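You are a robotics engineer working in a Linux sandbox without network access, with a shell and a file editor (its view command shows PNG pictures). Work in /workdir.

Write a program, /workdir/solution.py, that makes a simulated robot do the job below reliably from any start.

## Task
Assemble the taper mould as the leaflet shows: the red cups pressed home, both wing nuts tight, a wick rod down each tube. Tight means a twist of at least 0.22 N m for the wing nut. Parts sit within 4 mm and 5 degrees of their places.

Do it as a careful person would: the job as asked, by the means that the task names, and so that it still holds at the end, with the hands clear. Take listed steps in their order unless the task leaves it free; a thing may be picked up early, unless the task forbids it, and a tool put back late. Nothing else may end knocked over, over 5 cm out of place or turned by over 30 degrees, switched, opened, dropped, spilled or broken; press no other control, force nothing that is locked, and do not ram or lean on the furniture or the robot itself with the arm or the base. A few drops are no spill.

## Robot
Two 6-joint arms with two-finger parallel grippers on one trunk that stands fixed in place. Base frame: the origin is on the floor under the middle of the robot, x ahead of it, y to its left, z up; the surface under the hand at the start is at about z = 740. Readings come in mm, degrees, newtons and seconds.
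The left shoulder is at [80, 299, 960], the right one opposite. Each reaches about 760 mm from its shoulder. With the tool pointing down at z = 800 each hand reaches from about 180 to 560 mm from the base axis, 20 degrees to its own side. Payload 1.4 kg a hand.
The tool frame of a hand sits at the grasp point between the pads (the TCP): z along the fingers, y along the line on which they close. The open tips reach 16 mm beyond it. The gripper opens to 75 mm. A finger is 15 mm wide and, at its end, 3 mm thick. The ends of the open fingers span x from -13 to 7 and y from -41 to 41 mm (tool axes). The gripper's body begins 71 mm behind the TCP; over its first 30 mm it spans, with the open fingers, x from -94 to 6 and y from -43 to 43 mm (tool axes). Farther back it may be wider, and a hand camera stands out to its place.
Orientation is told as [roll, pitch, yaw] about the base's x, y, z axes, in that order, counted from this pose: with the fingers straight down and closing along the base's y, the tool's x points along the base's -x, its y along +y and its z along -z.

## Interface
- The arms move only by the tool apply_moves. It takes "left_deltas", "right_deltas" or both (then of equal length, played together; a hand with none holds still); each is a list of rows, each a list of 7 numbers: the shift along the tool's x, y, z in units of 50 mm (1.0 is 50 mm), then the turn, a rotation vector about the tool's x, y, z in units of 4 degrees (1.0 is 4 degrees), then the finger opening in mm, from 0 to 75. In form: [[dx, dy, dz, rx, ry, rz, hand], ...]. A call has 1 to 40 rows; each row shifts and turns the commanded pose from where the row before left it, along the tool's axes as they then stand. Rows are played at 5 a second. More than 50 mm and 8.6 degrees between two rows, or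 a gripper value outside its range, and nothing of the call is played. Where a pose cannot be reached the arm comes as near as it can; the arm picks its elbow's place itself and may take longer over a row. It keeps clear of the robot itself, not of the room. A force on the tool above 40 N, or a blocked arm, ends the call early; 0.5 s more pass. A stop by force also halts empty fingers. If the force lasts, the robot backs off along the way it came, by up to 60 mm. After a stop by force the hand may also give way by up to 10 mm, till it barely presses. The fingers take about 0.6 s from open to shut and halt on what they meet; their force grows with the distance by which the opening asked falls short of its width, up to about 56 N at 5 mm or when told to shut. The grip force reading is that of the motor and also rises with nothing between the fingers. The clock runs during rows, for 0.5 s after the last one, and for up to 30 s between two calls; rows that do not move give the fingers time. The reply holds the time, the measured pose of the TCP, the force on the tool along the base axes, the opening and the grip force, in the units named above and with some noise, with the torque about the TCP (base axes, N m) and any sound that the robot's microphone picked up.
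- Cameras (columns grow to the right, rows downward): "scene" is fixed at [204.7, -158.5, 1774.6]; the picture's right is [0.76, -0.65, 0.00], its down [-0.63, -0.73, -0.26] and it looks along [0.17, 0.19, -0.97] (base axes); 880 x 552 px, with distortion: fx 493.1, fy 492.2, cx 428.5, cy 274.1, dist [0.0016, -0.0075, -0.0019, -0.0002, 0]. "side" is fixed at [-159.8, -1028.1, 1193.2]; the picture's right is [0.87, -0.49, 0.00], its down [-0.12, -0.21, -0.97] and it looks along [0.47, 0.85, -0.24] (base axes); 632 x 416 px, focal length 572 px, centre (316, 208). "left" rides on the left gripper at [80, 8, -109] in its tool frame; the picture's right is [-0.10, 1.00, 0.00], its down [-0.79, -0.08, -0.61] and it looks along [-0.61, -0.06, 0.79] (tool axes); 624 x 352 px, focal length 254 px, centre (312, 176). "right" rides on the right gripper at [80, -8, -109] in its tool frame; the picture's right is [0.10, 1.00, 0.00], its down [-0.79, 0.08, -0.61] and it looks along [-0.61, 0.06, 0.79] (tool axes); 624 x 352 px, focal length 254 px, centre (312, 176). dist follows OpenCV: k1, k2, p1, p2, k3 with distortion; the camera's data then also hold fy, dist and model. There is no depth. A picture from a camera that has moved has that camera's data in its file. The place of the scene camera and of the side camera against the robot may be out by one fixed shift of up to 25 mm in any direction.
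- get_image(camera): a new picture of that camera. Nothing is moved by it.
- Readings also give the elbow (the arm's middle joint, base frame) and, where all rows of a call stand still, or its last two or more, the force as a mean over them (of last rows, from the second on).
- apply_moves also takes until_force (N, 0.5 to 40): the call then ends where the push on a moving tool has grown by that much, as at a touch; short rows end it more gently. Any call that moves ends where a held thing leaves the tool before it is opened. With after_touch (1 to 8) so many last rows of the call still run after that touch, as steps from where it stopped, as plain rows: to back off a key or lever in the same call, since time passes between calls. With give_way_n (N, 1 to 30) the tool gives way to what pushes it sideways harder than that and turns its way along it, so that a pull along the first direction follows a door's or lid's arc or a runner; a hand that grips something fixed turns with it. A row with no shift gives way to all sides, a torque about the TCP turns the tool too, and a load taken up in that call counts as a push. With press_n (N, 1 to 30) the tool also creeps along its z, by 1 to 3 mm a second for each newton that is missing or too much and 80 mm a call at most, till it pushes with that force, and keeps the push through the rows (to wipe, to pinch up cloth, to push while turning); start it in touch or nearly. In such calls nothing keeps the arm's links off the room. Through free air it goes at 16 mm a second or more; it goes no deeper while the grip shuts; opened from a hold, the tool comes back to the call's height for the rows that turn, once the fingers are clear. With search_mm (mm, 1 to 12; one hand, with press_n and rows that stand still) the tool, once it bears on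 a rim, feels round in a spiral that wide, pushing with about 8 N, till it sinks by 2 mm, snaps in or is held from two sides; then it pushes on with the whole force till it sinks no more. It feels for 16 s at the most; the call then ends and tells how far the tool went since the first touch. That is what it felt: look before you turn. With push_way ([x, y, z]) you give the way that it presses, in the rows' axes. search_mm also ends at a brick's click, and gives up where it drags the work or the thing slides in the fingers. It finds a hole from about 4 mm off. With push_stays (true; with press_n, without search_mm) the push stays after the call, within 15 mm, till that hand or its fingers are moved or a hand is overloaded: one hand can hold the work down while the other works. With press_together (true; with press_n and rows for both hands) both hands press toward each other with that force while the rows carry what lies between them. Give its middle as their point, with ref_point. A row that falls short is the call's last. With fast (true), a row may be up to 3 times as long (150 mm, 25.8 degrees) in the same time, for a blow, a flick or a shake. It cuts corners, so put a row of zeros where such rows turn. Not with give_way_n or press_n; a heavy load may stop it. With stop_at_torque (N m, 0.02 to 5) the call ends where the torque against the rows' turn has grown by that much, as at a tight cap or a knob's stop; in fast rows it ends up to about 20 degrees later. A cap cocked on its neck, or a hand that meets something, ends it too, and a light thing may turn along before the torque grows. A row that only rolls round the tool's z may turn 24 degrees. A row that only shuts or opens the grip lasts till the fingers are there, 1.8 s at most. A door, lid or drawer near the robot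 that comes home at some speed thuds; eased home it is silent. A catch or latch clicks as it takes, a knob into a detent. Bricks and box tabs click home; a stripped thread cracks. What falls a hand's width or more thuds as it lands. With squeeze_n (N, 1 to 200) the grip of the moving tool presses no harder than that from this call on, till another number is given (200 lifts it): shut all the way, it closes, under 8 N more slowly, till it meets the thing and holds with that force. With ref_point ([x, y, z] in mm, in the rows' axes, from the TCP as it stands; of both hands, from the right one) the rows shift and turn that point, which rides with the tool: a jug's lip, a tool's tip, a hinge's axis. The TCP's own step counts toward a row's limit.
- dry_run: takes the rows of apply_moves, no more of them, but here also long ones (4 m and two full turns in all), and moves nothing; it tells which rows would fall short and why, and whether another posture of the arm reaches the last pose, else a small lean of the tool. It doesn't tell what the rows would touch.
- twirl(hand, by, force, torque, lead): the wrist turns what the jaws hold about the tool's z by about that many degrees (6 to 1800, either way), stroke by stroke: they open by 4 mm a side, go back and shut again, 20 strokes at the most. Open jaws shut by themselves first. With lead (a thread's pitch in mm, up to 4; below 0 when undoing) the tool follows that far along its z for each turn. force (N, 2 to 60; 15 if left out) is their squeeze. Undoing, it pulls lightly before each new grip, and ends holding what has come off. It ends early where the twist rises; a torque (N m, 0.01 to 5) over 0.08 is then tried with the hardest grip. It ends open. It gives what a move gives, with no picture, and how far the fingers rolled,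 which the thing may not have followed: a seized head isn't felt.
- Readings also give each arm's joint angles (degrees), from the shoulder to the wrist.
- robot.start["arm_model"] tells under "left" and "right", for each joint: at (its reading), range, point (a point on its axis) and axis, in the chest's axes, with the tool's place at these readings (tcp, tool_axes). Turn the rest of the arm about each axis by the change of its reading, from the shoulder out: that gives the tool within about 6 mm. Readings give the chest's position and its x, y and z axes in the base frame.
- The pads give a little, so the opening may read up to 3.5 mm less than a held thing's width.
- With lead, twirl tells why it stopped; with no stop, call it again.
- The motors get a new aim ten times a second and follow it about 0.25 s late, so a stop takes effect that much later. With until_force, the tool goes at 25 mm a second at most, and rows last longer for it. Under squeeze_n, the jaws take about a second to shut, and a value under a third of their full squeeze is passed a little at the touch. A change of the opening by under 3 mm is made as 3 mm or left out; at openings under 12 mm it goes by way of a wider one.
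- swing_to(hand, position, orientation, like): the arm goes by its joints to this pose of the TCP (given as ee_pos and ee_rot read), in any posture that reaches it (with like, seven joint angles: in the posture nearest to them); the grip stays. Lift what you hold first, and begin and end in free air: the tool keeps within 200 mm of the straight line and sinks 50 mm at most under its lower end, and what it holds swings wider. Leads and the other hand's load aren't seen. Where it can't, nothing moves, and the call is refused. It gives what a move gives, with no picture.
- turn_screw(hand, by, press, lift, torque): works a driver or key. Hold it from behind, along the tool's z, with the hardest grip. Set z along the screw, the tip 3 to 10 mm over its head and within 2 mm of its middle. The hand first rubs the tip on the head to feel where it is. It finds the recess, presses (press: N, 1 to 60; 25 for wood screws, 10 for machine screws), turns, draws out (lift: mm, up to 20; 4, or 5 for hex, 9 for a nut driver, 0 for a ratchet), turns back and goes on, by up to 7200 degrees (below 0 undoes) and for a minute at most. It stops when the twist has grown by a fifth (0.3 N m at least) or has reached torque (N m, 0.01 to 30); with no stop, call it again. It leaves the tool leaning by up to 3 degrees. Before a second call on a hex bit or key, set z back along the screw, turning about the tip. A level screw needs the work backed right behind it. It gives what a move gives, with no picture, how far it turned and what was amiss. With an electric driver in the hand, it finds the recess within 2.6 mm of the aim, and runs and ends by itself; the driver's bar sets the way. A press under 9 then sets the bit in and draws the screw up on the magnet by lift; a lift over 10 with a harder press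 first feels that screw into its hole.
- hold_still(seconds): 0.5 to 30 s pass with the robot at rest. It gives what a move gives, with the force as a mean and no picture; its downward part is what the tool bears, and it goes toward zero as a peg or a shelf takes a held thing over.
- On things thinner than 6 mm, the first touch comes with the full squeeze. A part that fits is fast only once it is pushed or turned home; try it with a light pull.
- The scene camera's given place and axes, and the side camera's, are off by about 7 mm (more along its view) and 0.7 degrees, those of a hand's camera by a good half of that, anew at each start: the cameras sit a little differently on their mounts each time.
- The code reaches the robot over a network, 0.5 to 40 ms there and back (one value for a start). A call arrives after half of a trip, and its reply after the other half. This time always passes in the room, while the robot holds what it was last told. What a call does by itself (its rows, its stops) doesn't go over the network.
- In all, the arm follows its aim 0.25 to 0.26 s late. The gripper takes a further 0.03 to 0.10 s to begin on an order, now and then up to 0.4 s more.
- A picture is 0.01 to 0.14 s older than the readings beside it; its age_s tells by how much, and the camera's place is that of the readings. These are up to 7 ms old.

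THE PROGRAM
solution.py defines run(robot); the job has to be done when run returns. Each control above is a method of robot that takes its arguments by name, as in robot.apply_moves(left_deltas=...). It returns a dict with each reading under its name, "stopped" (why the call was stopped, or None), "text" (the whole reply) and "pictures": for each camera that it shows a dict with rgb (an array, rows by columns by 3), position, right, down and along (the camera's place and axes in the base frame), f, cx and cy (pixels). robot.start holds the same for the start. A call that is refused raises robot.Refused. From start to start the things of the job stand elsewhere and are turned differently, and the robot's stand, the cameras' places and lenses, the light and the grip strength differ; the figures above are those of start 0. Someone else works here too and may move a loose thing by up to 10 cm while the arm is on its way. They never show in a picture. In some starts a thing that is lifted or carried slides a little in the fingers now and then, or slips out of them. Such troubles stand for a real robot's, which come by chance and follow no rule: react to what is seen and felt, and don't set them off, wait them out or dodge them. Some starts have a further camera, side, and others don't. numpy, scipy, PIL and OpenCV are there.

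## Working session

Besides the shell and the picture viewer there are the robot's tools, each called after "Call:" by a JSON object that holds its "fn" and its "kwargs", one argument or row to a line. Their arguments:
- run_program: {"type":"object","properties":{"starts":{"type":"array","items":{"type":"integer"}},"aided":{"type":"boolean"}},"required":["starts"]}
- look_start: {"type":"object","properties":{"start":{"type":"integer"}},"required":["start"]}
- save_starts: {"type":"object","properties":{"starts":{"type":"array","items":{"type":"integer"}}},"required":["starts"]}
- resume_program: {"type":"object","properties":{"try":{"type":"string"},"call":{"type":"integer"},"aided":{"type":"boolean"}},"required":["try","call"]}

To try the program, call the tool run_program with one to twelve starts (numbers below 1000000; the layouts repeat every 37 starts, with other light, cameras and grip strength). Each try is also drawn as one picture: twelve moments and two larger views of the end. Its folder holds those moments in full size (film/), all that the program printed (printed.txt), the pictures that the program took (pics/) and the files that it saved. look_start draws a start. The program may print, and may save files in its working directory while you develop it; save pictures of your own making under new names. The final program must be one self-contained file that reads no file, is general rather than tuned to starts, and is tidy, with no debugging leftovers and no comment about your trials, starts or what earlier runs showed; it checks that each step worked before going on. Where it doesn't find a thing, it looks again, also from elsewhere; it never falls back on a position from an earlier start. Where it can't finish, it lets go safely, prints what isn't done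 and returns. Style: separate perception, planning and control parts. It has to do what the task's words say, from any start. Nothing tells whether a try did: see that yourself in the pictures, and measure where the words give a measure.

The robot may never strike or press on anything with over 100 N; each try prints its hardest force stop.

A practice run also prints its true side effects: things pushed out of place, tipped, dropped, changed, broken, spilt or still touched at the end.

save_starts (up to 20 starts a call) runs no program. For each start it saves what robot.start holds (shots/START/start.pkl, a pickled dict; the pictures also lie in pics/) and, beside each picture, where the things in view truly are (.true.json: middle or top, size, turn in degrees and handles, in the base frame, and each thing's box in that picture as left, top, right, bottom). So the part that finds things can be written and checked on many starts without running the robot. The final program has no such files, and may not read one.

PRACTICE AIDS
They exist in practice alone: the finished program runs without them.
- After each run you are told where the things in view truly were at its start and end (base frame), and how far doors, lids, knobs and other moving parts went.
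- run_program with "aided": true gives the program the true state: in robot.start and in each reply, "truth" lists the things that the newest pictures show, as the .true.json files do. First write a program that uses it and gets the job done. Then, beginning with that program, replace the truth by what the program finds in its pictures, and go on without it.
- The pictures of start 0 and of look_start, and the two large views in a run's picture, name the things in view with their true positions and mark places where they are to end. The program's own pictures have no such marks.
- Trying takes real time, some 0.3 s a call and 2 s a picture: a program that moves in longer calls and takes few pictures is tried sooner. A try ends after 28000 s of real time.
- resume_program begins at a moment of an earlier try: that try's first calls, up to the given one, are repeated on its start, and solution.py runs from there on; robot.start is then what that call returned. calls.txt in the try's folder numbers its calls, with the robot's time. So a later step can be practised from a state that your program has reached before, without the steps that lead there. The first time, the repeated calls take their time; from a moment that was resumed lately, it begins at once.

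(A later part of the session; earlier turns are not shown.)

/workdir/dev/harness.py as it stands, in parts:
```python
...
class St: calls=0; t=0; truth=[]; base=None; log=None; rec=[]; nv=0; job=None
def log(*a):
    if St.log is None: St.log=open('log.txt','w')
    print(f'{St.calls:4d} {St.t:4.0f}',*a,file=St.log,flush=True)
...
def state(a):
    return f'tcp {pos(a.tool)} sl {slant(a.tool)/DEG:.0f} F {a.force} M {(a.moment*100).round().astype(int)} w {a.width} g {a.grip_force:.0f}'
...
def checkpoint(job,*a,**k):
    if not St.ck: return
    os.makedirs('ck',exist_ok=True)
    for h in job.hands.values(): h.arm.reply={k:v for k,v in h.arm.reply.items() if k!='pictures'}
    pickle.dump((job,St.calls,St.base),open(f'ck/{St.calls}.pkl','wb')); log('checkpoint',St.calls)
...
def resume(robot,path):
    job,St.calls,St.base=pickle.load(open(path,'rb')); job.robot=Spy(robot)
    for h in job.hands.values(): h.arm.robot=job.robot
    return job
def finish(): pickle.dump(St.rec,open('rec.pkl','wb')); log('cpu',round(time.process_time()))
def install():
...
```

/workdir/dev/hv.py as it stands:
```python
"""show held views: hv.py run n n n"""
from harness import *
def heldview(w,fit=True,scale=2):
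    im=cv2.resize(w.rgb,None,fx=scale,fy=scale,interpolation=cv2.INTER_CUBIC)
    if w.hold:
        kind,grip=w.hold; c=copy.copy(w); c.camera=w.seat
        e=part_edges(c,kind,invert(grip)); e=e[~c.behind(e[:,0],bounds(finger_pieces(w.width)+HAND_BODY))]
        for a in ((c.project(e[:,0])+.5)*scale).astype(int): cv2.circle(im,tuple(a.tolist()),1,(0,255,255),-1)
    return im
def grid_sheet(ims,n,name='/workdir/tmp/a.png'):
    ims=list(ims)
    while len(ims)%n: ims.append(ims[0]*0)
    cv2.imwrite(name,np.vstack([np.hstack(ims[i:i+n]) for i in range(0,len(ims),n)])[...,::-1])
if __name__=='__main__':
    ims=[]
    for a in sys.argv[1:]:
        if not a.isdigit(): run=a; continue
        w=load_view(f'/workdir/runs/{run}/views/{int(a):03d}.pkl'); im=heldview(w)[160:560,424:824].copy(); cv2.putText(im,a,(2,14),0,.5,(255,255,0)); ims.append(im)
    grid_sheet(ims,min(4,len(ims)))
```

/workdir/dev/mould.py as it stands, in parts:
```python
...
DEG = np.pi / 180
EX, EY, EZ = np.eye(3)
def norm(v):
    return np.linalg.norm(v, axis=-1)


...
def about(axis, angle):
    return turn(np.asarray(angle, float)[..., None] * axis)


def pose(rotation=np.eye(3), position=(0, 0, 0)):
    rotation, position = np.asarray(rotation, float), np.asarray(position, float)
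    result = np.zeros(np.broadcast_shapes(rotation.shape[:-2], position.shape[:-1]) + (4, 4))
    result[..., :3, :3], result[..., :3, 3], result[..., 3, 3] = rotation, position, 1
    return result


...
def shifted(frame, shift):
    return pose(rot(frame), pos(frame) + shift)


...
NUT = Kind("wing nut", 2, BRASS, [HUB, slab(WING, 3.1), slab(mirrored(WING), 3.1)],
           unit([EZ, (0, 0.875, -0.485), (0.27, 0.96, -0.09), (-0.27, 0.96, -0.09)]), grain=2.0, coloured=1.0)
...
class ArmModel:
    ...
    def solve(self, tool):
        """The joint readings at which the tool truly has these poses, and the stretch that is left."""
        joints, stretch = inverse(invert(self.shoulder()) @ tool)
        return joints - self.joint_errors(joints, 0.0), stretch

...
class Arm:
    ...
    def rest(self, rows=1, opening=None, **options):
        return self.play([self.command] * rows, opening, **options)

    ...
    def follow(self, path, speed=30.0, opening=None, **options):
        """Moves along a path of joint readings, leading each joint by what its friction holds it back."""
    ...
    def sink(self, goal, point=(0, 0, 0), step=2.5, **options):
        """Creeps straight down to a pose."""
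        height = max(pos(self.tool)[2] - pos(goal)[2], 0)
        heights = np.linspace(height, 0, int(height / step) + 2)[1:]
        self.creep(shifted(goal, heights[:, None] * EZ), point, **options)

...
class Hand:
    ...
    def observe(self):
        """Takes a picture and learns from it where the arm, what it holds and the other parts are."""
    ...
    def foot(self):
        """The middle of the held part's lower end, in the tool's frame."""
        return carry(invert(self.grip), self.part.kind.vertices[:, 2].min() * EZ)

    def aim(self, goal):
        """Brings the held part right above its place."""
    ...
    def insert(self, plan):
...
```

```bash
cd /workdir; cat dev/src/p_job.py dev/src/g_workspace.py dev/src/h_clearance.py dev/harness.py
```

```text
# ======================================================================================================
# The job
# ======================================================================================================

# Where each hand looks first, for the left one: the TCP's place, then the tool's tilt and roll in degrees.
SURVEY = (((-60, 260, 960), 0, 0), ((-20, 300, 960), 0, -90), ((-20, 300, 950), 5, 80), ((-40, 60, 950), 10, 0),
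          ((-20, 60, 940), 15, -60), ((-60, 0, 930), 25, 50), ((-40, 150, 920), 0, 10))


class Job:
    def __init__(self, robot):
        self.robot, self.random = robot, np.random.default_rng(0)
        self.board = find_board(robot.start["pictures"]["scene"], self.random)
        self.workspace = Workspace(self.board, self.random)
        arms = {side: Arm(robot, side, self.board, self.random) for side in SIDES}
        self.planner = Planner(self.workspace, {side: arm.model for side, arm in arms.items()})
        self.hands = {side: Hand(arm, self.workspace, self.planner) for side, arm in arms.items()}

    def hand(self, side):
        """The hand of a side, with the other one out of its way."""
        for other in self.hands.values():
            if other.arm.side != side:
                other.park()
        return self.hands[side]

    def overview(self):
        for hand in self.hands.values():
            hand.park()
        view = View(self.robot.get_image(camera="scene")["pictures"]["scene"], invert(self.board))
        for hand in self.hands.values():
            arm = hand.arm
            view.hide(link_pieces(arm.model.shoulder(), chain(arm.joints)[0]), 4)
            view.hide([carry(arm.tool, piece) for piece in hand_pieces(arm.width) + camera_pieces(arm.model.seat())], 4)
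        view.camera = fit_camera([view], board_edges, view.camera, spread(20, 1.5), (10, 6, 3, 3)).frame
        if self.workspace.prepare(view, "scene"):
            self.workspace.take_in(view)

    def survey(self, side):
        hand, mirror = self.hand(side), SIDES[side]
        model = hand.arm.model
        for place, tilt, roll in SURVEY:
            place = np.array(place) * (1, mirror, 1)
            x, y, _ = place - pos(model.shoulder())
            rotation = about(EZ, np.arctan2(y, x)) @ about(EY, -tilt * DEG) @ about(EZ, mirror * roll * DEG)
            hand.travel(raised(model.solve(pose(rotation @ FINGERS_DOWN, place))[0], np.array(0.0)), WIDE_OPEN)
            hand.observe()

    def begin(self):
        for hand in self.hands.values():
            hand.arm.anchor()
        self.overview()
        for side in SIDES:
            self.survey(side)

    def inspect(self, point, poorness, but=None):
        side, joints = self.planner.viewpoint(point, poorness, self.workspace.screens(but))
        if side is None:
            return None
        hand = self.hand(side)
        hand.travel(joints, WIDE_OPEN)
        return hand.observe()

    def fetch(self, kind):
        """Takes the part of a kind that is easiest to go on with."""
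        parts = self.workspace.loose(kind)
        for part in parts:
            self.workspace.sharpen(part)
        taking = self.planner.plan_taking(parts)
        if not np.isfinite(taking.cost):
            raise Interrupted("out of reach")
        part = taking.part
        if kind is CUP and part.assurance < 0.5 and part.tilt > 20 * DEG:
            self.inspect(part.middle, lambda ways: 12 * (1 - abs(ways @ axis_of(part.frame))), part)
            return None
        hand = self.hand(taking.side)
        hand.take(taking)
        return hand

    def step(self, kind):
        """Moves one part of a kind: into its place, or to where it can be taken better."""
        hand = next((hand for hand in self.hands.values() if hand.part), None) or self.fetch(kind)
        if hand:
            putting = self.planner.plan_putting(hand.arm.side, hand.part, hand.grip)
            if putting.place is None:
                hand.put_down(putting)
            else:
                hand.insert(putting)

    def recover(self):
        for hand in self.hands.values():
            if not hand.parked:
                hand.recover()
# ======================================================================================================
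# Perception: what is known of the table
# ======================================================================================================


class Workspace:
    """The parts that lie about or sit in the mould, kept up to date from every picture."""

    def __init__(self, board, random):
        self.random, self.platform = random, carry(invert(board), PLATFORM)
        self.parts, self.leaflet, self.views, self.mat_colours = [], None, [], {}

    def loose(self, kind):
        return [part for part in self.parts if part.kind is kind and part.place is None]

    def mounted(self, kind):
        return {part.place: part for part in self.parts if part.kind is kind and part.place is not None}

    def pieces(self, but=None):
        return [piece for part in self.parts if part is not but for piece in part.pieces]

    def pieces_in_mould(self):
        return [piece for part in self.parts if part.place is not None for piece in part.pieces]

    def screens(self, but=None):
        return np.r_[FIXED_SCREENS, bounds(self.pieces(but), -1)]

    def prepare(self, view, camera):
        """Readies a view for judging colours. Tells whether that worked."""
        colour = mat_colour(view)
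        view.mat_colour = self.mat_colours[camera] = self.mat_colours.get(camera) if colour is None else colour
        if view.mat_colour is not None and self.leaflet is None:
            self.leaflet = find_leaflet(view)
        view.hide((self.leaflet or []) + [self.platform], 4)
        return view.mat_colour is not None

    def disturb(self, part):
        """Forgets the pictures so far, as a part may have moved since."""
        self.views, part.views, part.sharp = [], [], False

    def take_in(self, view):
        """Drops the parts that a new view belies, and adds those that it shows besides."""
        self.views = self.views[-15:] + [view]
        for part in [part for part in self.parts if part.place is None]:
            share, quality = evidence(view, part, self.screens(part))
            closest = all(view.scale(part.middle) > 1.2 * other.scale(part.middle) for other in part.views)
            if share > 0.6 and quality < (0.5 if closest else 0.4 if view.scale(part.middle) > 1.1 else 0.15):
                self.parts.remove(part)
            elif share > 0.5 and quality > 0.4:
                self._add_view(part, view)
        self._consider(Part(PLATE, resting_plate()), view)
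        for frame in standing_rods(view):
            self._consider(Part(ROD, frame), view)
        for kind in KINDS:
            if kind is not PLATE or not any(part.kind is PLATE for part in self.parts):
                self._seek(kind, view)
        for frame in standing_tubes(view):
            self._consider(Part(TUBE, frame), view)

    def _seek(self, kind, view):
        tried = []
        for _ in range(10):
            known = self.pieces() + POSTS + [BASE, BLOCK] * (kind in (TUBE, PLATE))
            fresh = [pixel for pixel in blobs(view, kind, known) if all(norm(pixel - old) > 3 for old in tried)]
            if not fresh:
                return
            tried.append(fresh[0])
            frame = search_pose(kind, [view], pos(view.camera), view.ray(fresh[0]), self.screens(), self.random)
            self._consider(Part(kind, frame), view)

    def _consider(self, part, view):
        if any(norm(other.middle - part.middle) < 20 or other.kind is part.kind is PLATE for other in self.parts):
            return
        share, quality = evidence(view, part, self.screens())
        if share > 0.35 and quality > 0.5:
            for other in self.views:
                share, quality = evidence(other, part, self.screens())
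                if other is view or (share > 0.5 and quality > 0.4):
                    self._add_view(part, other)
            turn_top_up(part)
            self.parts.append(part)

    @staticmethod
    def _add_view(part, view):
        """Keeps the three views that tell most: close ones, and those from other sides."""
        left, part.views, part.sharp = part.views + [view], [], False
        while left and len(part.views) < 3:
            def worth(candidate):
                apart = [angle_between(pos(candidate.camera) - part.middle, pos(kept.camera) - part.middle)
                         for kept in part.views]
                return candidate.scale(part.middle) * (0.4 + min(apart + [0.6]))
            part.views.append(left.pop(int(np.argmax([worth(candidate) for candidate in left]))))

    def sharpen(self, part):
        """Finds a loose part's pose as well as its views allow."""
        kind, screens, before = part.kind, self.screens(part), part.frame
        if part.sharp or not part.views:
            return
        if not (stands(part, TUBE) or stands(part, ROD) or kind is PLATE):
            eye = pos(part.views[0].camera)
            part.frame = search_pose(kind, part.views, eye, part.middle - eye, screens, self.random)
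        resting = kind is not NUT and unrest(kind, part.frame) < 9 * DEG
        if resting:
            part.frame = lowered(kind, levelled(kind, part.frame))
        doubt = spread((3, 3, 0.3), (0.2, 0.2, 8)) if resting else spread((2, 2, 1.5), 8)
        part.frame = aligned(kind, part.frame, before)
        part.frame, part.sharp = aligned(kind, fit_part(part, doubt, screens).frame, before), True
        if kind is CUP:
            turn_top_up(part)
# ======================================================================================================
# Planning: reach, clearance and routes
# ======================================================================================================

TABLE = corners((-260, -900, 700), (700, 900, TABLE_TOP))
FLOORS = [TABLE, BOARD, BASE, BLOCK] + RESTS
FIXTURES = [RACK] + POSTS + [cylinder(radius, MAT_TOP, top, (x, y), 8) for x, y, radius, top in PEGS]
LEAST_GAP, GOOD_GAP, TRAVEL_GAP = 3.0, 9.0, 14.0
LEAST_BEND = 22 * DEG
FINGERTIP_BALL = 5.0  # only the balls of the fingertips are smaller than this


class Obstacles:
    """Convex pieces to keep clear of. The fingertips may come closer to the floors than to the others."""

    def __init__(self, pieces, floors=FLOORS):
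        self.pieces = [(piece.min(0), piece.max(0), faces(piece).astype(np.float32), is_floor)
                       for group, is_floor in ((pieces, False), (floors, True)) for piece in group]

    def gaps(self, balls, at_work=False):
        """The least gap, up to a little over the one for travel, for each set of balls (x, y, z, radius)."""
        flat, far = balls.reshape(-1, 4).astype(np.float32), TRAVEL_GAP + 1
        gaps = np.full(len(flat), far, np.float32)
        lows, highs = (np.ascontiguousarray(flat[:, :3].T + sign * (flat[:, 3] + far)) for sign in (-1, 1))
        low_most, high_most = lows.min(1, initial=np.inf), highs.max(1, initial=-np.inf)
        for low, high, planes, is_floor in self.pieces:
            if (low < high_most).all() and (high > low_most).all():
                near = np.flatnonzero((lows[2] < high[2]) & (lows[1] < high[1]) & (highs[1] > low[1]))
                near = near[(lows[0, near] < high[0]) & (highs[0, near] > low[0])]
                heights = (planes[:, :3] @ flat[near, :3].T + planes[:, 3:]).max(0) - flat[near, 3]
                if is_floor and at_work:
                    heights = np.where(flat[near, 3] < FINGERTIP_BALL, 5 + 4 * heights, heights)
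                gaps[near] = np.minimum(gaps[near], heights)
        return gaps.reshape(balls.shape[:-1]).min(-1)


def hand_balls():
    """Balls that fill the shut hand, and for each the side to which it moves as the hand opens."""
    levels, balls = np.array(FINGER_LEVELS[::-1]), []
    for z in (14.7, 10, 4, -3, -11, -21, -33, -47, -62):
        back, radius = np.interp(z, levels[:, 0], levels[:, 1]), np.interp(z, levels[:, 0], levels[:, 2]) / 2
        for x in np.linspace(back + radius, FINGER_FRONT - radius, int((FINGER_FRONT - back) / (2 * radius + 4)) + 2):
            balls += [(x, side * radius, z, radius + 0.02 * (14.7 - z), side) for side in (1, -1)]
    balls += [(x, y, -84, 19, 0) for x in (-80, -56, -32, -8) for y in (-29, 0, 29)]
    balls += [(-44, 0, z, 36, 0) for z in (-115, -145)] + [(x, 0, -117, 12, 0) for x in (5, 25, 45, 65)]
    return np.array(balls + [(87, y, -119, 24, 0) for y in (-6, 6)])


HAND_BALLS = hand_balls()


def arm_balls(model, joints, opening, load=np.zeros((0, 3))):
    """Balls that fill the hand, the wrist and the forearm at these joint readings, with a load's points."""
    points, axes, tool = chain(joints + model.joint_errors(joints, 0.0))
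    hand = HAND_BALLS[:, :3] + np.asarray(opening)[..., None, None] / 2 * HAND_BALLS[:, 4:] * EY
    elbow, pitch, lean = points[..., 2, :], points[..., 3, :], points[..., 4, :]
    links = [lean, lean + 60 * axes[..., 4, :], pitch, 0.75 * pitch + 0.25 * elbow, 0.5 * pitch + 0.5 * elbow]
    centres = np.concatenate([carry(tool, hand), np.stack(links, -2), carry(tool, load)], -2)
    radii = np.r_[HAND_BALLS[:, 3], 40, 40, 42, 36, 36, np.zeros(len(load))]
    return np.concatenate([carry(model.shoulder(), centres), radii[:, None] + 0 * centres[..., :1]], -1)


def strain(model, joints):
    """A cost for postures near the ends of the arm's reach; infinite beyond them."""
    both = np.stack([joints, joints + model.joint_errors(joints, 0.0)])
    margin = np.minimum(both - JOINT_LOW, JOINT_HIGH - both).min((0, -1))
    margin = np.minimum(margin - 3 * DEG, joints[..., 2] + np.pi / 2 - LEAST_BEND)
    margin = np.minimum(margin, 70 * DEG - abs(joints[..., 4]))
    return np.where(margin > 0, np.maximum(1 - margin / (12 * DEG), 0) ** 2, np.inf)


def slant(tools):
    return angle_between(axis_of(tools), -EZ)


def raised(joints, heights):
    """The joints with the hand so much higher, or as near to that as the arm gets."""
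    tools = shifted(forward(joints), heights[..., None] * EZ)
    for _ in range(3):
        lifted, stretch = inverse(tools)
        lack = np.maximum((UPPER_ARM + FOREARM) * (1 - np.cos(LEAST_BEND / 2)) - stretch, 0)
        tools = shifted(tools, -1.1 * lack[..., None] * heading(lifted[..., 0]))
    lifted = np.clip(inverse(tools)[0], JOINT_LOW + 2 * DEG, JOINT_HIGH - 2 * DEG)
    lifted[..., 4:] = joints[..., 4:]
    return lifted


def upper_hull(heights):
    """The lowest arch that passes over all these evenly spaced heights."""
    first, last, between = np.ix_(*[np.arange(len(heights))] * 3)
    chords = heights[first] + (heights[last] - heights[first]) * (between - first) / np.maximum(last - first, 1)
    return np.where((first <= between) & (between <= last), chords, 0).max((0, 1))


def route(model, start, goal, opening, load, obstacles):
    """Joint readings that lead from one posture to another in an arch over everything."""
    count = int(np.clip(abs(goal - start).max() / (2.5 * DEG), 3, 48))
    direct, heights = np.linspace(start, goal, count), np.arange(0, 260, 12.0)
    postures = raised(direct[:, None] + 0 * heights[:, None], heights + 0 * direct[:, :1])
    gaps = obstacles.gaps(arm_balls(model, postures, opening, load))
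    tight = gaps < np.minimum(TRAVEL_GAP, gaps.max(1, keepdims=True))
    needed = np.where(tight.any(1), heights[np.minimum(len(heights) - np.argmax(tight[:, ::-1], 1), len(heights) - 1)], 0)
    arch = upper_hull(np.maximum(needed, np.maximum(np.r_[needed[1:], 0], np.r_[0, needed[:-1]])))
    climb, sink = np.arange(0, arch[0], 10), np.arange(0, arch[-1], 10)[::-1]
    return raised(direct[np.r_[0 * climb, np.arange(count), 0 * sink - 1].astype(int)], np.r_[climb, arch, sink])[1:]
"""dev harness: logging, checkpoints, truth comparison"""
import sys,pickle,time,os,traceback,functools
sys.path.insert(0,'/workdir/dev')
import importlib.util,shutil
if not os.path.exists('mould.py') and os.getcwd()!='/workdir': shutil.copy('/workdir/dev/mould.py','mould_used.py')
import mould
from mould import *
cv2.setNumThreads(1)
np.set_printoptions(precision=1,suppress=True,linewidth=220)
NAME={'cup':CUP,'tube':TUBE,'nut':NUT,'rod':ROD,'plate':PLATE}
KN={k.name:k for k in KINDS}
Kind.__reduce__=lambda self:(kind_named,(self.name,))
def kind_named(n): return KN[n]
class St: calls=0; t=0; truth=[]; base=None; log=None; rec=[]; nv=0; job=None
def log(*a):
    if St.log is None: St.log=open('log.txt','w')
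    print(f'{St.calls:4d} {St.t:4.0f}',*a,file=St.log,flush=True)
class Spy:
    def __init__(s,r): s.r=r; s.start=r.start; s.Refused=r.Refused; s.note(r.start)
    def note(s,rep):
        St.t=rep.get('t',St.t) or St.t
        T=rep.get('truth')
        if T is not None and St.base is not None:
            T=T['things'] if isinstance(T,dict) else T
            St.truth=[(next((k for n,k in NAME.items() if n in t['name']),None),np.array(t['centre'])-St.base,t['yaw'],t['tilt']) for t in T]
    def __getattr__(s,n):
        if n=='r': raise AttributeError
        f=getattr(s.r,n)
        def g(**k):
            rep=f(**k); St.calls+=1; s.note(rep)
            snd=[l for l in rep['text'].split('\n') if l.startswith('heard')]
            if snd or rep.get('stopped'): log('   !!',rep.get('stopped') or '',*snd)
            return rep
        return g
    def __reduce__(s): return (int,(0,))
def centre(kind,frame): V=kind.vertices; return carry(frame,(V.min(0)+V.max(0))/2)
def vs_truth(kind,frame):
    c=centre(kind,frame); L=[t for t in St.truth if t[0] is kind]
    s=f'{kind.name.split()[-1]} {c} tilt {angle_between(axis_of(frame),EZ)/DEG:.0f}'
    if L:
        t=min(L,key=lambda t:norm(t[1]-c))
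        if norm(t[1]-c)<40: s+=f' err {c-t[1]} ttilt {t[3]} tyaw {t[2]:.0f}'
    return s
def state(a):
    return f'tcp {pos(a.tool)} sl {slant(a.tool)/DEG:.0f} F {a.force} M {(a.moment*100).round().astype(int)} w {a.width} g {a.grip_force:.0f}'
def wrap(cls,name,after=None,before=None):
    if not hasattr(cls,name): return
    f=getattr(cls,name)
    @functools.wraps(f)
    def g(self,*a,**k):
        if before: before(self,*a,**k)
        t0=time.process_time(); r=f(self,*a,**k); St.cpu=time.process_time()-t0
        if after: after(self,r,*a,**k)
        return r
    setattr(cls,name,g)
def held(h): return ' held '+vs_truth(h.part.kind,h.arm.tool@invert(h.grip)) if h.part else ''
def after_observe(h,v,*a,**k):
    f=getattr(v,'fit',None); s=f'  look{St.nv} {h.arm.side[0]} '+(f'{f.found}/{f.sought} s{f.surprise:.0f} m{pos(v.camera@invert(h.arm.model.seat()))-pos(h.arm.tool)}' if f else '')+f' cpu{St.cpu:.1f}'
    if h.part and hasattr(v,'held'): s+=f' hf {v.held.found}/{v.held.sought} s{v.held.surprise:.0f} d{difference(v.held.frame,invert(h.grip))/[1,1,1,DEG,DEG,DEG]}'+held(h)
    log(s+' n='+''.join(str(len(h.workspace.loose(k))) for k in(CUP,TUBE,PLATE,NUT,ROD)))
    os.makedirs('views',exist_ok=True)
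    w=copy.copy(v); w.likenesses={}; w.rgb=cv2.imencode('.png',v.rgb)[1]; w.free=cv2.imencode('.png',v.free)[1]
    w.side,w.width,w.seat,w.tool,w.truth=h.arm.side,h.arm.width,h.arm.model.seat(),h.arm.tool,St.truth
    w.hold=(h.part.kind,h.grip) if h.part else None; w.parts=[(p.kind,p.frame,p.place) for p in h.workspace.parts]
    pickle.dump(w,open(f'views/{St.nv:03d}.pkl','wb')); St.nv+=1
def load_view(path):
    w=pickle.load(open(path,'rb')); w.rgb=cv2.imdecode(w.rgb,1); w.free=cv2.imdecode(w.free,0); return w
def after_play(a,r,*x,**k): St.rec.append((St.calls,St.t,a.side,a.command,a.joints,a.bias,a.force,a.moment,a.width,a.tool))
def checkpoint(job,*a,**k):
    if not St.ck: return
    os.makedirs('ck',exist_ok=True)
    for h in job.hands.values(): h.arm.reply={k:v for k,v in h.arm.reply.items() if k!='pictures'}
    pickle.dump((job,St.calls,St.base),open(f'ck/{St.calls}.pkl','wb')); log('checkpoint',St.calls)
St.ck=True
View.__getstate__=lambda v:{**v.__dict__,'likenesses':{}}
def resume(robot,path):
    job,St.calls,St.base=pickle.load(open(path,'rb')); job.robot=Spy(robot)
    for h in job.hands.values(): h.arm.robot=job.robot
    return job
def finish(): pickle.dump(St.rec,open('rec.pkl','wb')); log('cpu',round(time.process_time()))
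def install():
    wrap(Hand,'observe',after_observe); wrap(Arm,'play',after_play)
    wrap(Arm,'settle',lambda a,r,g,p=(0,0,0),**k:log('  settled',carry(a.tool,p)-carry(g,p),state(a)))
    wrap(Arm,'sink',lambda a,r,g,p=(0,0,0),*x,**k:log('  sunk',carry(a.tool,p)-carry(g,p),state(a)))
    wrap(Hand,'take',lambda h,r,p:log(' took',state(h.arm)),lambda h,p:log('TAKE',p.side,vs_truth(p.part.kind,p.part.frame),f'cost {p.cost:.1f} slant {slant(p.tool)/DEG:.0f} open {p.opening:.0f}'))
    wrap(Planner,'revised',lambda P,r,p:log('  revised',vs_truth(p.part.kind,p.part.frame)))
    wrap(Planner,'plan_taking',lambda P,r,*a,**k:log(f'planned cpu{St.cpu:.1f} {r.cost:.1f}'))
    wrap(Planner,'plan_putting',lambda P,r,s,p,g:log(f' PUT {r.place} cost {r.cost:.1f} cpu{St.cpu:.1f}',*( (pos(r.goal),f'slant {slant(r.goal@g)/DEG:.0f}') if r.goal is not None else ())))
    wrap(Hand,'press_home',lambda h,r,*a,**k:log('  pressed',state(h.arm)))
    wrap(Hand,'stir',lambda h,r,g,rad:log('  stirred',rad,f'{h.height_over(g):.1f}',state(h.arm)))
    wrap(Job,'inspect',lambda j,r,p,*a,**k:log(' inspected',p,r is not None))
    wrap(Hand,'let_go',lambda h,r,*a,**k:log('  let go',vs_truth(r.kind,r.frame),state(h.arm)))
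def spy(robot):
    T=robot.start.get('truth')
    if T is not None:
        T=T['things'] if isinstance(T,dict) else T
        c=[t for t in T if t['name']=='guide plate'][0]['centre']; St.base=np.array([c[0]-127,c[1],0.])
    return Spy(robot)
def inventory(job):
    for p in job.workspace.parts: log('   *',p.place,vs_truth(p.kind,p.frame))
```

```bash
cd /workdir; cat dev/src/i_plans.py
```

```text
# ======================================================================================================
# Planning: grips and moves
# ======================================================================================================


PLACES = {
    CUP: [pose(position=(0, y, BASE_TOP + 15)) for y in SOCKETS],
    TUBE: [pose(position=(0, y, 826.0)) for y in SOCKETS],
    PLATE: [pose(about(EZ, np.pi / 2), (0, 0, POST_TOP + 4))],
    NUT: [pose(position=(0, y, STUD_TOP + 3)) for y in STUDS],
    ROD: [pose(position=(0, y, 874.0)) for y in SOCKETS],
}
ENTRY = {CUP: 15.0, TUBE: 18.0, PLATE: 31.0, NUT: 8.0, ROD: 103.0}  # from where a part is lowered into its place
FINGER_ROOM, RELEASE_ROOM = 8.0, 5.0
REGRIP_COST = 8.0


@dataclass
class Grips:
    """Ways to hold a part: the tool's poses in the part's frame, and how poor each is."""

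    tools: np.ndarray
    costs: np.ndarray

    def __getitem__(self, chosen):
        return Grips(self.tools[chosen], self.costs[chosen])


def make_grips(*families):
    """Each family: the turn about the part's z and x, the points taken and the pads' points, with costs."""
    tools, costs = [], []
    for spin, skew, points, pads in families:
        turned = about(EZ, spin * DEG) @ about(EX, skew * DEG) @ about(EY, np.arange(-180, 180, 7.5) * DEG) @ FINGERS_DOWN
        for *point, point_cost in points:
            for x, z, pad_cost in pads:
                tools.append(pose(turned, point) @ pose(position=(-x, 0, -z)))
                costs += [point_cost + pad_cost + abs(skew) / 10] * len(turned)
    return Grips(np.concatenate(tools), np.array(costs))


TIP_PADS = [(-1, 10, 0), (-0.5, 12, 0.6), (-7, 7.5, 0.3), (-6, 10, 1.0), (2.5, 12.5, 1.2)]
PLATE_POINTS = [(x, 0, 0, (x / 35) ** 2) for x in (-60, -30, 0, 30, 60)]
GRIPS = {
    CUP: make_grips((0, 0, [(0, 0, 5, 0), (0, 0, 9, 0.3)], [(-1, 10, 0.2), (-3, 6, 0), (-1, 12.5, 1.5)])),
    TUBE: make_grips((0, 0, [(0, 0, 25, 0), (0, 0, 8, 0.5)], [(-1, 9, 0.6), (-3, 3, 0), (-1, 12, 1.8)])),
    PLATE: make_grips(*[(0, skew, PLATE_POINTS, [(-1, 9, 0.6), (-4, 1, 0)]) for skew in (0, 14, -14, 22, -22)]),
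    NUT: make_grips((0, 0, [(0, 0, 0.5, 0)], TIP_PADS[:2]), (90, 0, [(0, 0, 8.1, 1)], [(-2, 7, 0)])),
    ROD: make_grips((0, 0, [(0, 0, 3, 0)], [(-1, 9, 0)]), (90, 0, [(0, 0, 0, 1)], TIP_PADS[:3])),
}


def pinches(part, any_way):
    """Grips across a squat part as it lies: along its x, or from any side."""
    yaw, skew, tilt = grid(np.arange(0, 360, 15 if any_way else 180) * DEG, np.array([0, -12, 12, -24, 24])[:1 + 4 * any_way] * DEG,
                           np.arange(-48, 49, 12 if any_way else 4) * DEG)
    across = np.arctan2(part.frame[1, 0], part.frame[0, 0]) + np.pi / 2
    rotations = about(EZ, across + yaw) @ about(EX, skew) @ about(EY, tilt) @ FINGERS_DOWN
    points, closing = carry(part.frame, part.kind.wires), rotations[..., 1]
    spans = closing @ points.T
    ends = np.stack([np.exp((sign * spans - (sign * spans).max(1, keepdims=True)) / 0.7) for sign in (1, -1)], 1)
    contacts = ends @ points / ends.sum(-1, keepdims=True)
    opposed = angle_between(contacts[:, 0] - contacts[:, 1], closing) < 28 * DEG
    contacts = np.where(opposed[:, None, None], contacts, part.middle)
    lowest = np.take_along_axis(contacts, contacts[..., 2:].argmin(1)[:, None], 1)[:, 0]
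    lowest += closing * ((spans.max(1) + spans.min(1)) / 2 - (lowest * closing).sum(1))[:, None]
    sideways = np.arange(-10, 11, 2.0)[:, None, None] * unit(np.cross(closing, EZ))
    tools = shifted(pose(rotations, lowest) @ pose(position=(2, 0, -7)), sideways)
    tools = shifted(tools, np.maximum(1 - tip_clearance(tools, np.ptp(spans, axis=1) + 2 * FINGER_ROOM), 0)[..., None] * EZ)
    edges = faces(FINGER_PAD[:, ::2])
    margins = -(carry(invert(tools), contacts)[..., ::2] @ edges[:, :2].T + edges[:, 2]).max(-1).max(-1)
    best = (np.minimum(margins, 4) - 0.01 * norm(sideways)).argmax(0), np.arange(len(yaw))
    costs = 3.0 * ~opposed + abs(np.sin(yaw)) + np.maximum(2.5 - margins[best], 0) ** 2 / 2
    return Grips(invert(part.frame) @ tools[best], costs)[margins[best] > -0.5]


def tip_clearance(tools, openings):
    """How high the fingertips stay over the ground as they open this wide."""
    sides = (np.asarray(openings)[..., None] / 2 + 3) * np.array([-1, -0.5, 0.5, 1])
    points = (carry(tools, FINGER_PAD)[..., None, :, :] + sides[..., None, None] * tools[..., None, None, :3, 1])
    return (points[..., 2] - ground(points)).min((-1, -2))


def widths(kind, tools):
    """How wide a part is between the fingers, for poses of the tool in its frame."""
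    return np.ptp(tools[..., :3, 1] @ kind.vertices.T, axis=-1)


def displaced(grip, meant, actual):
    """The grip that results from another tool pose than was meant; the fingers centre the part and square it."""
    return grip @ nudged(np.eye(4), difference(invert(meant) @ actual, np.eye(4)) * (1, 0, 1, 0, 1, 0))


@dataclass
class Taking:
    """A plan to take a part, with the cost of all that follows from it."""

    cost: float = np.inf
    side: str = None
    part: Part = None
    tool: np.ndarray = None
    grip: np.ndarray = None  # the tool's pose in the part's frame once the fingers have shut

    @property
    def opening(self):
        return widths(self.part.kind, invert(self.part.frame) @ self.tool) + 2 * FINGER_ROOM


@dataclass
class Putting:
    """A plan to put a held part into a place or, without one, down for a new grip."""

    cost: float = np.inf
    goal: np.ndarray = None
    place: int = None


def spins(kind, free=False):
    """The turns about a part's z that make no difference."""
    return pose(about(EZ, np.arange(0, 360, 15 if kind.round or free else 180) * DEG))


def lift_height(part):
    """How far a part has to be lifted straight up before it can be carried off."""
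    if stands(part, ROD):
        return ENTRY[ROD] if abs(part.frame[1, 3]) < BASE[:, 1].max() else RACK[:, 2].max() - MAT_TOP + 7
    return 30.0


def cheapest(plans):
    return min(plans, key=lambda plan: plan.cost)


class Planner:
    """Chooses the arm, the grip and the way of each move."""

    def __init__(self, workspace, models):
        self.workspace, self.models = workspace, models

    def obstacles(self, but=None):
        plates = [part for part in self.workspace.mounted(PLATE).values() if part is not but]
        pieces = [piece for part in self.workspace.parts if part is not but and part not in plates
                  for piece in part.pieces]
        room = [self.workspace.platform + np.sign(PLATFORM - PLATFORM.mean(0)) * 12] + (self.workspace.leaflet or [])
        return Obstacles(pieces + FIXTURES + room, FLOORS + [plate.pieces[0] for plate in plates])

    def rate(self, side, tools, openings, rise, obstacles, costs, keep=3, target=None):
        """For a table of tool poses, the cheapest of each column that can be reached from straight above.

        The hand has to be clear of the obstacles whether open or shut, and of the target while it is open.
        Gives the costs and the rows.
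        """
        model, shape = self.models[side], tools.shape[:2]
        costs = np.where(slant(tools) < 62 * DEG, costs + np.zeros(shape), np.inf)
        live = np.isfinite(costs)
        joints = np.zeros((3, *shape, 6))
        joints[:, live] = model.solve(shifted(tools[live], np.array([0, 0.4, 1])[:, None, None] * rise * EZ))[0]
        costs[live] += strain(model, joints[0, live]) + strain(model, joints[2, live]) / 2 + joints[0, live, 5] ** 2 / 5
        openings = openings + np.zeros(shape)
        checked = ~np.isfinite(costs) | (openings > WIDE_OPEN)
        costs[checked] = np.inf
        for _ in range(4):
            rank = np.argsort(np.argsort(np.where(checked, np.inf, costs), 0), 0)
            due = ~checked & (rank < keep) & (costs < np.where(checked, costs, np.inf).min(0) - 0.2)
            if due.any():
                wide = arm_balls(model, joints[:, due], openings[due])
                shut = arm_balls(model, joints[:2, due], np.maximum(openings[due] - 2.3 * FINGER_ROOM, 0))
                gaps = obstacles.gaps(np.r_[wide, shut], at_work=True).min(0)
                gaps = gaps if target is None else np.minimum(gaps, target.gaps(wide).min(0))
                crowding = 2 * np.maximum((GOOD_GAP - gaps) / (GOOD_GAP - LEAST_GAP), 0) ** 2
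                costs[due] += np.where(gaps > LEAST_GAP, crowding, np.inf)
                checked |= due
        costs[~checked] = np.inf
        return costs.min(0), costs.argmin(0)

    def takings(self, side, part, grips, obstacles):
        """The cost of taking a part with each grip, and the tool's poses for it.

        The fingers may come askew to the flag of a standing rod; they turn it as they shut.
        """
        kind, frame = part.kind, part.frame
        if kind.round and part.tilt > 3 * DEG:
            frame = pose(about(EZ, np.arctan2(frame[1, 2], frame[0, 2])) @ about(EY, part.tilt), pos(frame))
        turns = spins(kind, free=stands(part, ROD)) if grips is GRIPS[kind] else (invert(frame) @ part.frame)[None]
        tools = (frame @ turns)[:, None] @ grips.tools
        skew = np.arcsin(abs(tools[..., 2, 1]).clip(0, 1))
        costs = grips.costs + (slant(tools) / (45 * DEG)) ** 2 + np.where(skew < 40 * DEG, (skew / (25 * DEG)) ** 2, np.inf)
        if stands(part, ROD):
            askew = abs(turns[:, 1, :1]) * np.where(abs(grips.tools[:, 1, 1]) > 0.5, 1, 10)
            costs = costs + np.where(askew < 0.8, 2 * askew ** 2, np.inf)
        openings = widths(kind, turns[:, None] @ grips.tools) + 2 * FINGER_ROOM
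        costs, rows = self.rate(side, tools, openings, lift_height(part), obstacles, costs,
                                target=Obstacles(part.pieces, []))
        return costs, tools[rows, np.arange(len(rows))]

    def fittings(self, side, kind, place, grips, obstacles):
        """The cost of putting a part into its place with each grip, and the part's poses for it."""
        goals = PLACES[kind][place] @ spins(kind, free=kind is NUT)
        tools = goals[:, None] @ grips.tools
        costs = (slant(tools) / (25 * DEG if kind in (CUP, NUT) else 35 * DEG)) ** 2
        costs[slant(tools) > (33 if kind is NUT else 53) * DEG] = np.inf
        openings = widths(kind, grips.tools) + 2 * RELEASE_ROOM
        costs, rows = self.rate(side, tools, openings, max(ENTRY[kind], 25), obstacles, costs)
        return costs, goals[rows]

    def spots(self, part):
        """Free places on the mat to put a part down at: some that both arms reach, and some handy for each."""
        x, y = grid(np.arange(-120, 141, 15.0), np.arange(-270, 281, 15.0))
        places = np.c_[x, y]
        boxes = bounds(self.workspace.pieces(part) + FIXTURES + [BASE] + RESTS)[..., :2]
        room = norm(np.maximum(boxes[:, 0] - places[:, None], places[:, None] - boxes[:, 1]).clip(0)).min(1)
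        room = room - min(part.kind.radius, 25)
        costs = np.where(room > 8, 4 * np.maximum(1 - room / 45, 0) ** 2, np.inf)
        reaches = np.array([norm(places - pos(model.shoulder())[:2]) for model in self.models.values()])
        chosen = []
        for awkwardness in [reaches.max(0), abs(reaches[0] - 400), abs(reaches[1] - 400)] * 3:
            best = np.argmin(costs + awkwardness / 50)
            if np.isfinite(costs[best]):
                chosen.append(np.r_[places[best], MAT_TOP])
                costs[norm(places - places[best]) < 40] = np.inf
        return chosen

    def rests(self, part):
        """Poses in which a part could wait for a new grip: upright ones first, then lying ones."""
        kind, spots = part.kind, self.spots(part)
        if kind is ROD:
            yield [PLACES[ROD][place] for place in self.free_places(ROD)[:-1]]
        for rotation in [swing(up, EZ) for up in kind.rests[:2]]:
            yaws = np.arange(12) * 150 if rotation[2, 2] < 0.99 else [0] if kind.round else (0, 90, 45, 135)
            frames = [pose(about(EZ, yaw * DEG) @ rotation, spot) for spot in spots for yaw in yaws]
            yield [lowered(kind, shifted(frame, -rot(frame) @ kind.middle)) for frame in frames]

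    def settings(self, side, kind, rest, grips, obstacles):
        """The cost of putting a part down with each grip so that it comes to a rest, and its poses for it.

        A squat part may be let go tipped; it rights itself.
        """
        turns = spins(kind) if axis_of(rest)[2] > 0.9 or kind.round else np.eye(4)[None]
        frames, tips = (rest @ turns)[:, None], np.array([0, 10, 19, 26, 32, 37])[:, None, None] * DEG
        if kind is not NUT and (kind is not CUP or axis_of(rest)[2] < 0.9):
            tips = tips[:1]
        tools = frames @ grips.tools
        rotations = turn(unit(np.cross(axis_of(tools), -EZ)) * np.minimum(tips, slant(tools))[..., None]) @ rot(frames)
        positions = carry(rest, kind.middle) - rotations @ kind.middle
        positions[..., 2] = carry(rest, kind.vertices)[:, 2].min() - (rotations[..., 2, :] @ kind.vertices.T).min(-1)
        goals = pose(rotations, positions).reshape(-1, len(grips.costs), 4, 4)
        tools = goals @ grips.tools
        costs = np.repeat((tips[:, 0] / (17 * DEG)) ** 2, len(turns), 0) + (slant(tools) / (45 * DEG)) ** 2
        openings = widths(kind, grips.tools) + 2 * RELEASE_ROOM
        falls = np.maximum(1 - tip_clearance(tools, openings), 0)
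        goals, tools = (shifted(frames, falls[..., None] * EZ) for frames in (goals, tools))
        costs = np.where((abs(tools[..., 2, 1]) < 0.6) & (falls < 8), costs + (falls / 2.5) ** 2, np.inf)
        costs, rows = self.rate(side, tools, openings, lift_height(Part(kind, rest)), obstacles, costs, keep=5)
        return costs, goals[rows, np.arange(len(rows))]

    def free_places(self, kind):
        return [place for place in range(kind.count) if place not in self.workspace.mounted(kind)]

    def finishes(self, side, kind, grips, obstacles):
        """For each grip, the best way straight into a free place. Rods fill the tube farthest from the rack first."""
        options = [(*self.fittings(side, kind, place, grips, obstacles), place)
                   for place in self.free_places(kind)[-1 if kind is ROD else 0:]]
        return [cheapest(Putting(costs[i], goals[i], place) for costs, goals, place in options)
                for i in range(len(grips.costs))]

    def prospect(self, part, obstacles, finish_costs):
        """The cost of going on with a part that waits somewhere, by the better arm."""
        pinched = part.kind is NUT and part.tilt > 30 * DEG
        grips = pinches(part, False) if pinched else GRIPS[part.kind]
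        awry = slant(grips.tools) / DEG
        righting = np.where(awry < (86 if pinched else 76), 4 + (np.maximum(awry - 55, 0) / 12) ** 2, 2 * REGRIP_COST)
        return min((self.takings(side, part, grips, obstacles)[0]
                    + np.minimum(np.inf if pinched else finish_costs[side], REGRIP_COST + righting)).min()
                   for side in self.models)

    def detours(self, side, part, grips, obstacles, finish_costs):
        """For each grip, the best way to put a part down so that either arm can go on from there."""
        kind, best = part.kind, [Putting()] * len(grips.costs)
        for rests in self.rests(part):
            found = 0
            for rest in rests:
                costs, goals = self.settings(side, kind, rest, grips, obstacles)
                if np.isfinite(costs).any():
                    waiting = Part(kind, rest)
                    prospect = min(self.prospect(waiting, obstacles, finish_costs), 4 * REGRIP_COST)
                    best = [cheapest([old, Putting(REGRIP_COST + cost + prospect, goal)])
                            for old, cost, goal in zip(best, costs, goals)]
                    found += prospect < REGRIP_COST + (4 if axis_of(rest)[2] > 0.9 else 8)
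                    if found > 2:
                        return best
            if found:
                break
        return best

    def finish_costs(self, kind, obstacles):
        return {side: np.array([putting.cost for putting in self.finishes(side, kind, GRIPS[kind], obstacles)])
                for side in self.models}

    def plan_taking(self, parts, sides=SIDES):
        """The best way to take one of these parts of a kind: for its place if that can be, else for a detour."""
        kind, obstacles = parts[0].kind, {part: self.obstacles(but=part) for part in parts}
        finish_costs, best = self.finish_costs(kind, obstacles[parts[0]]), Taking()
        for any_way in (False, True)[:2 if kind in (CUP, NUT) else 1]:
            options = []
            for part in parts:
                grips = pinches(part, any_way) if any_way or (kind is NUT and part.tilt > 30 * DEG) else GRIPS[kind]
                options += [(side, part, grips, *self.takings(side, part, grips, obstacles[part]))
                            for side in sides if len(grips.costs)]
            for side, part, grips, costs, tools in options:
                if grips is GRIPS[kind]:
                    i = np.argmin(costs + finish_costs[side])
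                    best = cheapest([best, Taking(costs[i] + finish_costs[side][i], side, part, tools[i], grips.tools[i])])
            for side, part, grips, costs, tools in sorted(options, key=lambda option: option[3].min()):
                if best.cost > REGRIP_COST + costs.min() + 4:
                    chosen = np.argsort(costs)[:min(70, np.isfinite(costs).sum())]
                    detours = self.detours(side, part, grips[chosen], obstacles[part], finish_costs)
                    best = cheapest([best] + [Taking(costs[i] + detour.cost, side, part, tools[i], grips.tools[i])
                                              for i, detour in zip(chosen, detours)])
                    if best.cost < 2 * REGRIP_COST + 8:
                        break
            if np.isfinite(best.cost):
                break
        return best

    def revised(self, plan):
        """A plan to take a part, made to fit what the latest picture shows of it."""
        part, before = plan.part, plan.part.frame
        if part not in self.workspace.parts:
            raise Interrupted("the part isn't where it was")
        self.workspace.sharpen(part)
        change, ideal = difference(part.frame, before), part.frame @ invert(before) @ plan.tool
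        tools = np.stack([ideal, pose(rot(plan.tool), pos(ideal))])[int(stands(part, ROD)):]
        costs = self.rate(plan.side, tools[None], plan.opening, lift_height(part), self.obstacles(but=part), 0.0)[0]
        slight = norm(change[:3]) < 2.5 and norm(change[3:]) < 8 * DEG
        if norm(change[:3]) > 15 or norm(change[3:]) > 15 * DEG or not (slight or np.isfinite(costs).any()):
            raise Interrupted("the part lies otherwise than it seemed")
        plan.tool = tools[0 if costs[0] < costs[-1] + 0.5 else -1]
        plan.grip = displaced(plan.grip, ideal, plan.tool)
        return plan

    def viewpoint(self, point, poorness, screens, sides=SIDES):
        """The side and the joints for a close look at a point; poorness rates the directions to the camera."""
        yaw, skew, tilt, distance = grid(np.arange(0, 360, 15) * DEG, np.array([-25, 0, 25]) * DEG,
                                         np.arange(-45, 46, 15) * DEG, [175, 220, 290])
        rotations = about(EZ, yaw) @ about(EX, skew) @ about(EY, tilt) @ FINGERS_DOWN
        obstacles, best = self.obstacles(), (np.inf, None, None)
        for side in sides:
            seat = self.models[side].seat()
            tools = pose(rotations, point) @ pose(position=-carry(seat, distance[:, None] * (0, -0.1, 1)))
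            eyes = pos(tools @ seat)
            costs = poorness(unit(eyes - point)) + 20 * screened(point, eyes, screens) + distance / 50
            costs += np.where(pos(tools)[:, 2] > point[2] + 30, (slant(tools) / (45 * DEG)) ** 2, np.inf)
            cost, row = self.rate(side, tools[:, None], WIDE_OPEN, 10, obstacles, costs[:, None], keep=20)
            best = min(best, (cost[0], side, self.models[side].solve(tools[row[0]])[0]), key=lambda entry: entry[0])
        return best[1:]

    def plan_putting(self, side, part, grip):
        """The best way on with a part that is held with this pose of the tool in its frame."""
        grips, obstacles = Grips(grip[None], np.zeros(1)), self.obstacles(but=part)
        plans = self.finishes(side, part.kind, grips, obstacles)
        if plans[0].cost > REGRIP_COST + 4:
            plans += self.detours(side, part, grips, obstacles, self.finish_costs(part.kind, obstacles))
        return cheapest(plans)
```

```bash
cd /workdir; ls runs/017_start10 runs/017_start10/film | head -40; tail -25 runs/017_start10/log.txt | cut -c1-220; tail -5 runs/017_start10/calls.txt | cut -c1-300; cat dev/lg.sh; cat dev/cv.py; ls tmp | head -50
```

```text
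runs/017_start10:
calls.txt
ck
film
film.png
log.txt
mould_used.py
pics
printed.txt
rec.pkl
solution.py
views

runs/017_start10/film:
00_558s.png
01_558s.png
02_588s.png
03_588s.png
04_588s.png
05_620s.png
06_620s.png
07_653s.png
08_653s.png
09_653s.png
10_661s.png
11_661s.png
 305  608   revised nut [-122.   -23.8  761.5] tilt 128 err [-1.   2.2  1.5] ttilt 119 tyaw -151
 307  610   look5 l 113/133 s6 m[0.6 0.1 0.5] cpu0.3 n=00024
 307  610   revised nut [-121.1  -25.5  760. ] tilt 122 err [-0.1  0.5 -0. ] ttilt 119 tyaw -151
 310  617   settled [ 0.  -1.3  0.7] tcp [-127.   -15.8  778.2] sl 48 F [-0.8  0.   0.2] M [ 2 -3  1] w 53.7 g 0
 311  620   sunk [ 1.2 -2.8  3.3] tcp [-125.9  -17.3  767.7] sl 49 F [ 0.2 -0.2  0.6] M [ 1  0 -4] w 53.7 g 0
 313  621   look6 l 70/79 s2 m[0.4 0.  0.1] cpu0.3 hf 67/73 s3 d[-0.3 -0.3  1.8  0.3  0.9  0. ] held nut [-121.2  -25.7  760.1] tilt 122 err [-0.2 -0.7  0.1] ttilt 119 tyaw -151 n=00014
 314  623  took tcp [-124.2  -17.4  797.6] sl 49 F [-0.2  0.6 -1.4] M [-4  1  1] w 36.8 g 21
 314  623  PUT None cost 13.8 cpu0.2 [-121.1  -31.1  761.9] slant 42
 316  629   look7 l 84/85 s3 m[ 0.5 -0.1 -0.2] cpu0.1 hf 72/73 s0 d[ 0.3 -0.2  0.5  0.4  0.2  0. ] held nut [-119.2  -30.5  794.6] tilt 33 err [-1.2 -0.5  0.6] ttilt 29 tyaw 135 n=00014
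 317  631   settled [-0.8 -1.2  0. ] tcp [-125.5  -35.9  785.6] sl 41 F [-0.2 -1.3  0.6] M [ 1 -1 -1] w 36.8 g 22
 318  634   sunk [-0.4 -0.9  3.5] tcp [-125.1  -35.6  776.6] sl 42 F [ 0.1 -0.7  1.7] M [0 0 3] w 36.8 g 22
 319  635   let go nut [-119.6  -30.1  767.2] tilt 32 err [3.4 2.9 4.2] ttilt 0 tyaw 137 tcp [-124.7  -35.1  776.5] sl 42 F [-1.1  0.8 -0.5] M [ 2 -1  0] w 47.8 g 0
 320  637 planned cpu0.1 1.2
 321  644 TAKE right nut [-120.4  -30.9  763.4] tilt 0 err [2.6 2.1 0.4] ttilt 0 tyaw 137 cost 1.2 slant 8 open 54
 323  649   look8 r 117/131 s1 m[-0.1 -0.1 -0.1] cpu0.1 n=00024
 323  649   revised nut [-122.7  -33.1  762.3] tilt 2 err [ 0.3 -0.1 -0.7] ttilt 0 tyaw 137
 325  650   look9 r 66/73 s1 m[-0.1  0.3  0. ] cpu0.2 n=00024
 325  650   revised nut [-122.5  -32.9  761.9] tilt 2 err [ 0.5  0.1 -1.1] ttilt 0 tyaw 137
 327  655   settled [0.4 0.2 0.1] tcp [-124.   -34.5  780.9] sl 6 F [-0.3 -0.5  0.4] M [-2  0  4] w 53.8 g 0
 328  658   sunk [0.9 0.8 1.7] tcp [-123.5  -33.9  769.4] sl 6 F [0.5 0.1 1.3] M [1 3 2] w 53.8 g 0
 330  660   look10 r 75/85 s1 m[-0.2  0.1 -0. ] cpu0.1 hf 68/83 s1 d[-0.3  0.   0.1 -0.6  1.4  0.3] held nut [-122.6  -32.9  761.9] tilt 2 err [ 0.4  0.1 -2.1] ttilt 0 tyaw 137 n=00014
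 331  661  took tcp [-124.6  -34.1  795.6] sl 5 F [ 0.5 -0.1 -0.5] M [-1 -4  2] w 36.8 g 22
 331  661  PUT 0 cost 0.1 cpu0.0 [   0. -132.  874.] slant 8
 331  661 checkpoint 331
 331  661 cpu 6
327 654.8 s apply_moves
328 657.7 s apply_moves
329 659.5 s apply_moves
330 659.5 s get_image
331 661.1 s apply_moves
#!/bin/bash
# lg.sh run from to [pattern]
grep -E "${4:-sunk|pressed|settled|INTERR|!!|PUT|TAKE|let go|held|Error}" /workdir/runs/$1/log.txt | sed -E 's/cpu[0-9.]+ //; s/ M \[[^]]*\]//; s/ tyaw -?[0-9]+//; s/ n=[0-9]+//; s/ +/ /g; s/\[ /[/g' | awk -v a=$2 -v b=$3 '$1>=a && $1<=b' | cut -c1-${W:-165}
"""crop views round a point or truth kind: cv.py run x y z R n n n"""
from hv import *
def crop(v,c,parts=(),R=45,out=200,text='',dim=False):
    p=v.project(np.array(c,float)); k=out/(2*R*v.scale(np.array(c,float)))
    M=np.array([[k,0,out/2-k*p[0]],[0,k,out/2-k*p[1]]]); src=v.rgb.copy()
    if dim: src[v.free==0]//=2
    im=cv2.warpAffine(src,M,(out,out),flags=cv2.INTER_CUBIC)
    for kind,frame in parts:
        e=part_edges(v,kind,frame); q=v.project(e[:,0])@M[:,:2].T+M[:,2]
        for a in q.round().astype(int):
            if (a>=0).all() and (a<out).all(): im[a[1],a[0]]=(0,255,255)
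    cv2.putText(im,text,(2,12),0,.4,(255,255,0)); return im
def V(run,n): return load_view(f'/workdir/runs/{run}/views/{n:03d}.pkl')
if __name__=='__main__':
    run=sys.argv[1]; *c,R=map(float,sys.argv[2:6])
    grid_sheet([crop(V(run,int(n)),c,R=R,text=n) for n in sys.argv[6:]],min(7,len(sys.argv)-6))
H.pkl
a.png
all.txt
b.png
c.png
f.png
hull.png
leaf.png
loc.pkl
loc2.pkl
loc3.pkl
loc4.pkl
models4.pkl
mould_used.py
o1
o2
sv.pkl
t.py
v.py
```

```bash
cd /workdir; cat > solution.py <<'EOF'
import sys
sys.path.insert(0,'/workdir/dev')
from harness import *
install()
def tr(y):
    L=[t for t in St.truth if t[0] is NUT]
    if not L: return 'none'
    t=min(L,key=lambda t:norm(t[1]-(0,y,870))); return f'NUT {t[1]} yaw {t[2]:.0f} tilt {t[3]}'
def run(robot):
    job=resume(robot,'/workdir/runs/017_start10/ck/331.pkl')
    h=job.hands['right']; a=h.arm; y=-132
    try:
        yaws=np.arange(0,360,2)*DEG
        J=a.model.solve(pose(about(EZ,yaws),(0,y,874))@h.grip)[0]
        y0=yaws[np.argmin(abs(J[:,5]-100*DEG))]
        goal=pose(about(EZ,y0),(0,y,876.3))
        h.aim(goal); log(tr(y)); checkpoint(job)
        for d in (0,-3,-6):
            a.sink(shifted(goal,d*EZ)@h.grip,h.foot(),1.5); log(tr(y),state(a)); h.observe(); log(tr(y))
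        checkpoint(job)
        for k in range(5):
            ang=y0-np.linspace(k*40,(k+1)*40,9)[1:]*DEG
            T=pose(about(EZ,ang),(0,y,876.3-7))@h.grip
            a.follow(a.model.solve(T)[0],25); h.observe(); log('turn',k,tr(y),state(a),a.joints/DEG)
        checkpoint(job)
        a.rest(opening=52); h.part=None; h.observe(); log('open',tr(y),state(a))
        print(a.reply['text'])
    except Exception as e:
        log(traceback.format_exc()); print(repr(e))
    finish()
EOF
```

```text
(no output)
```

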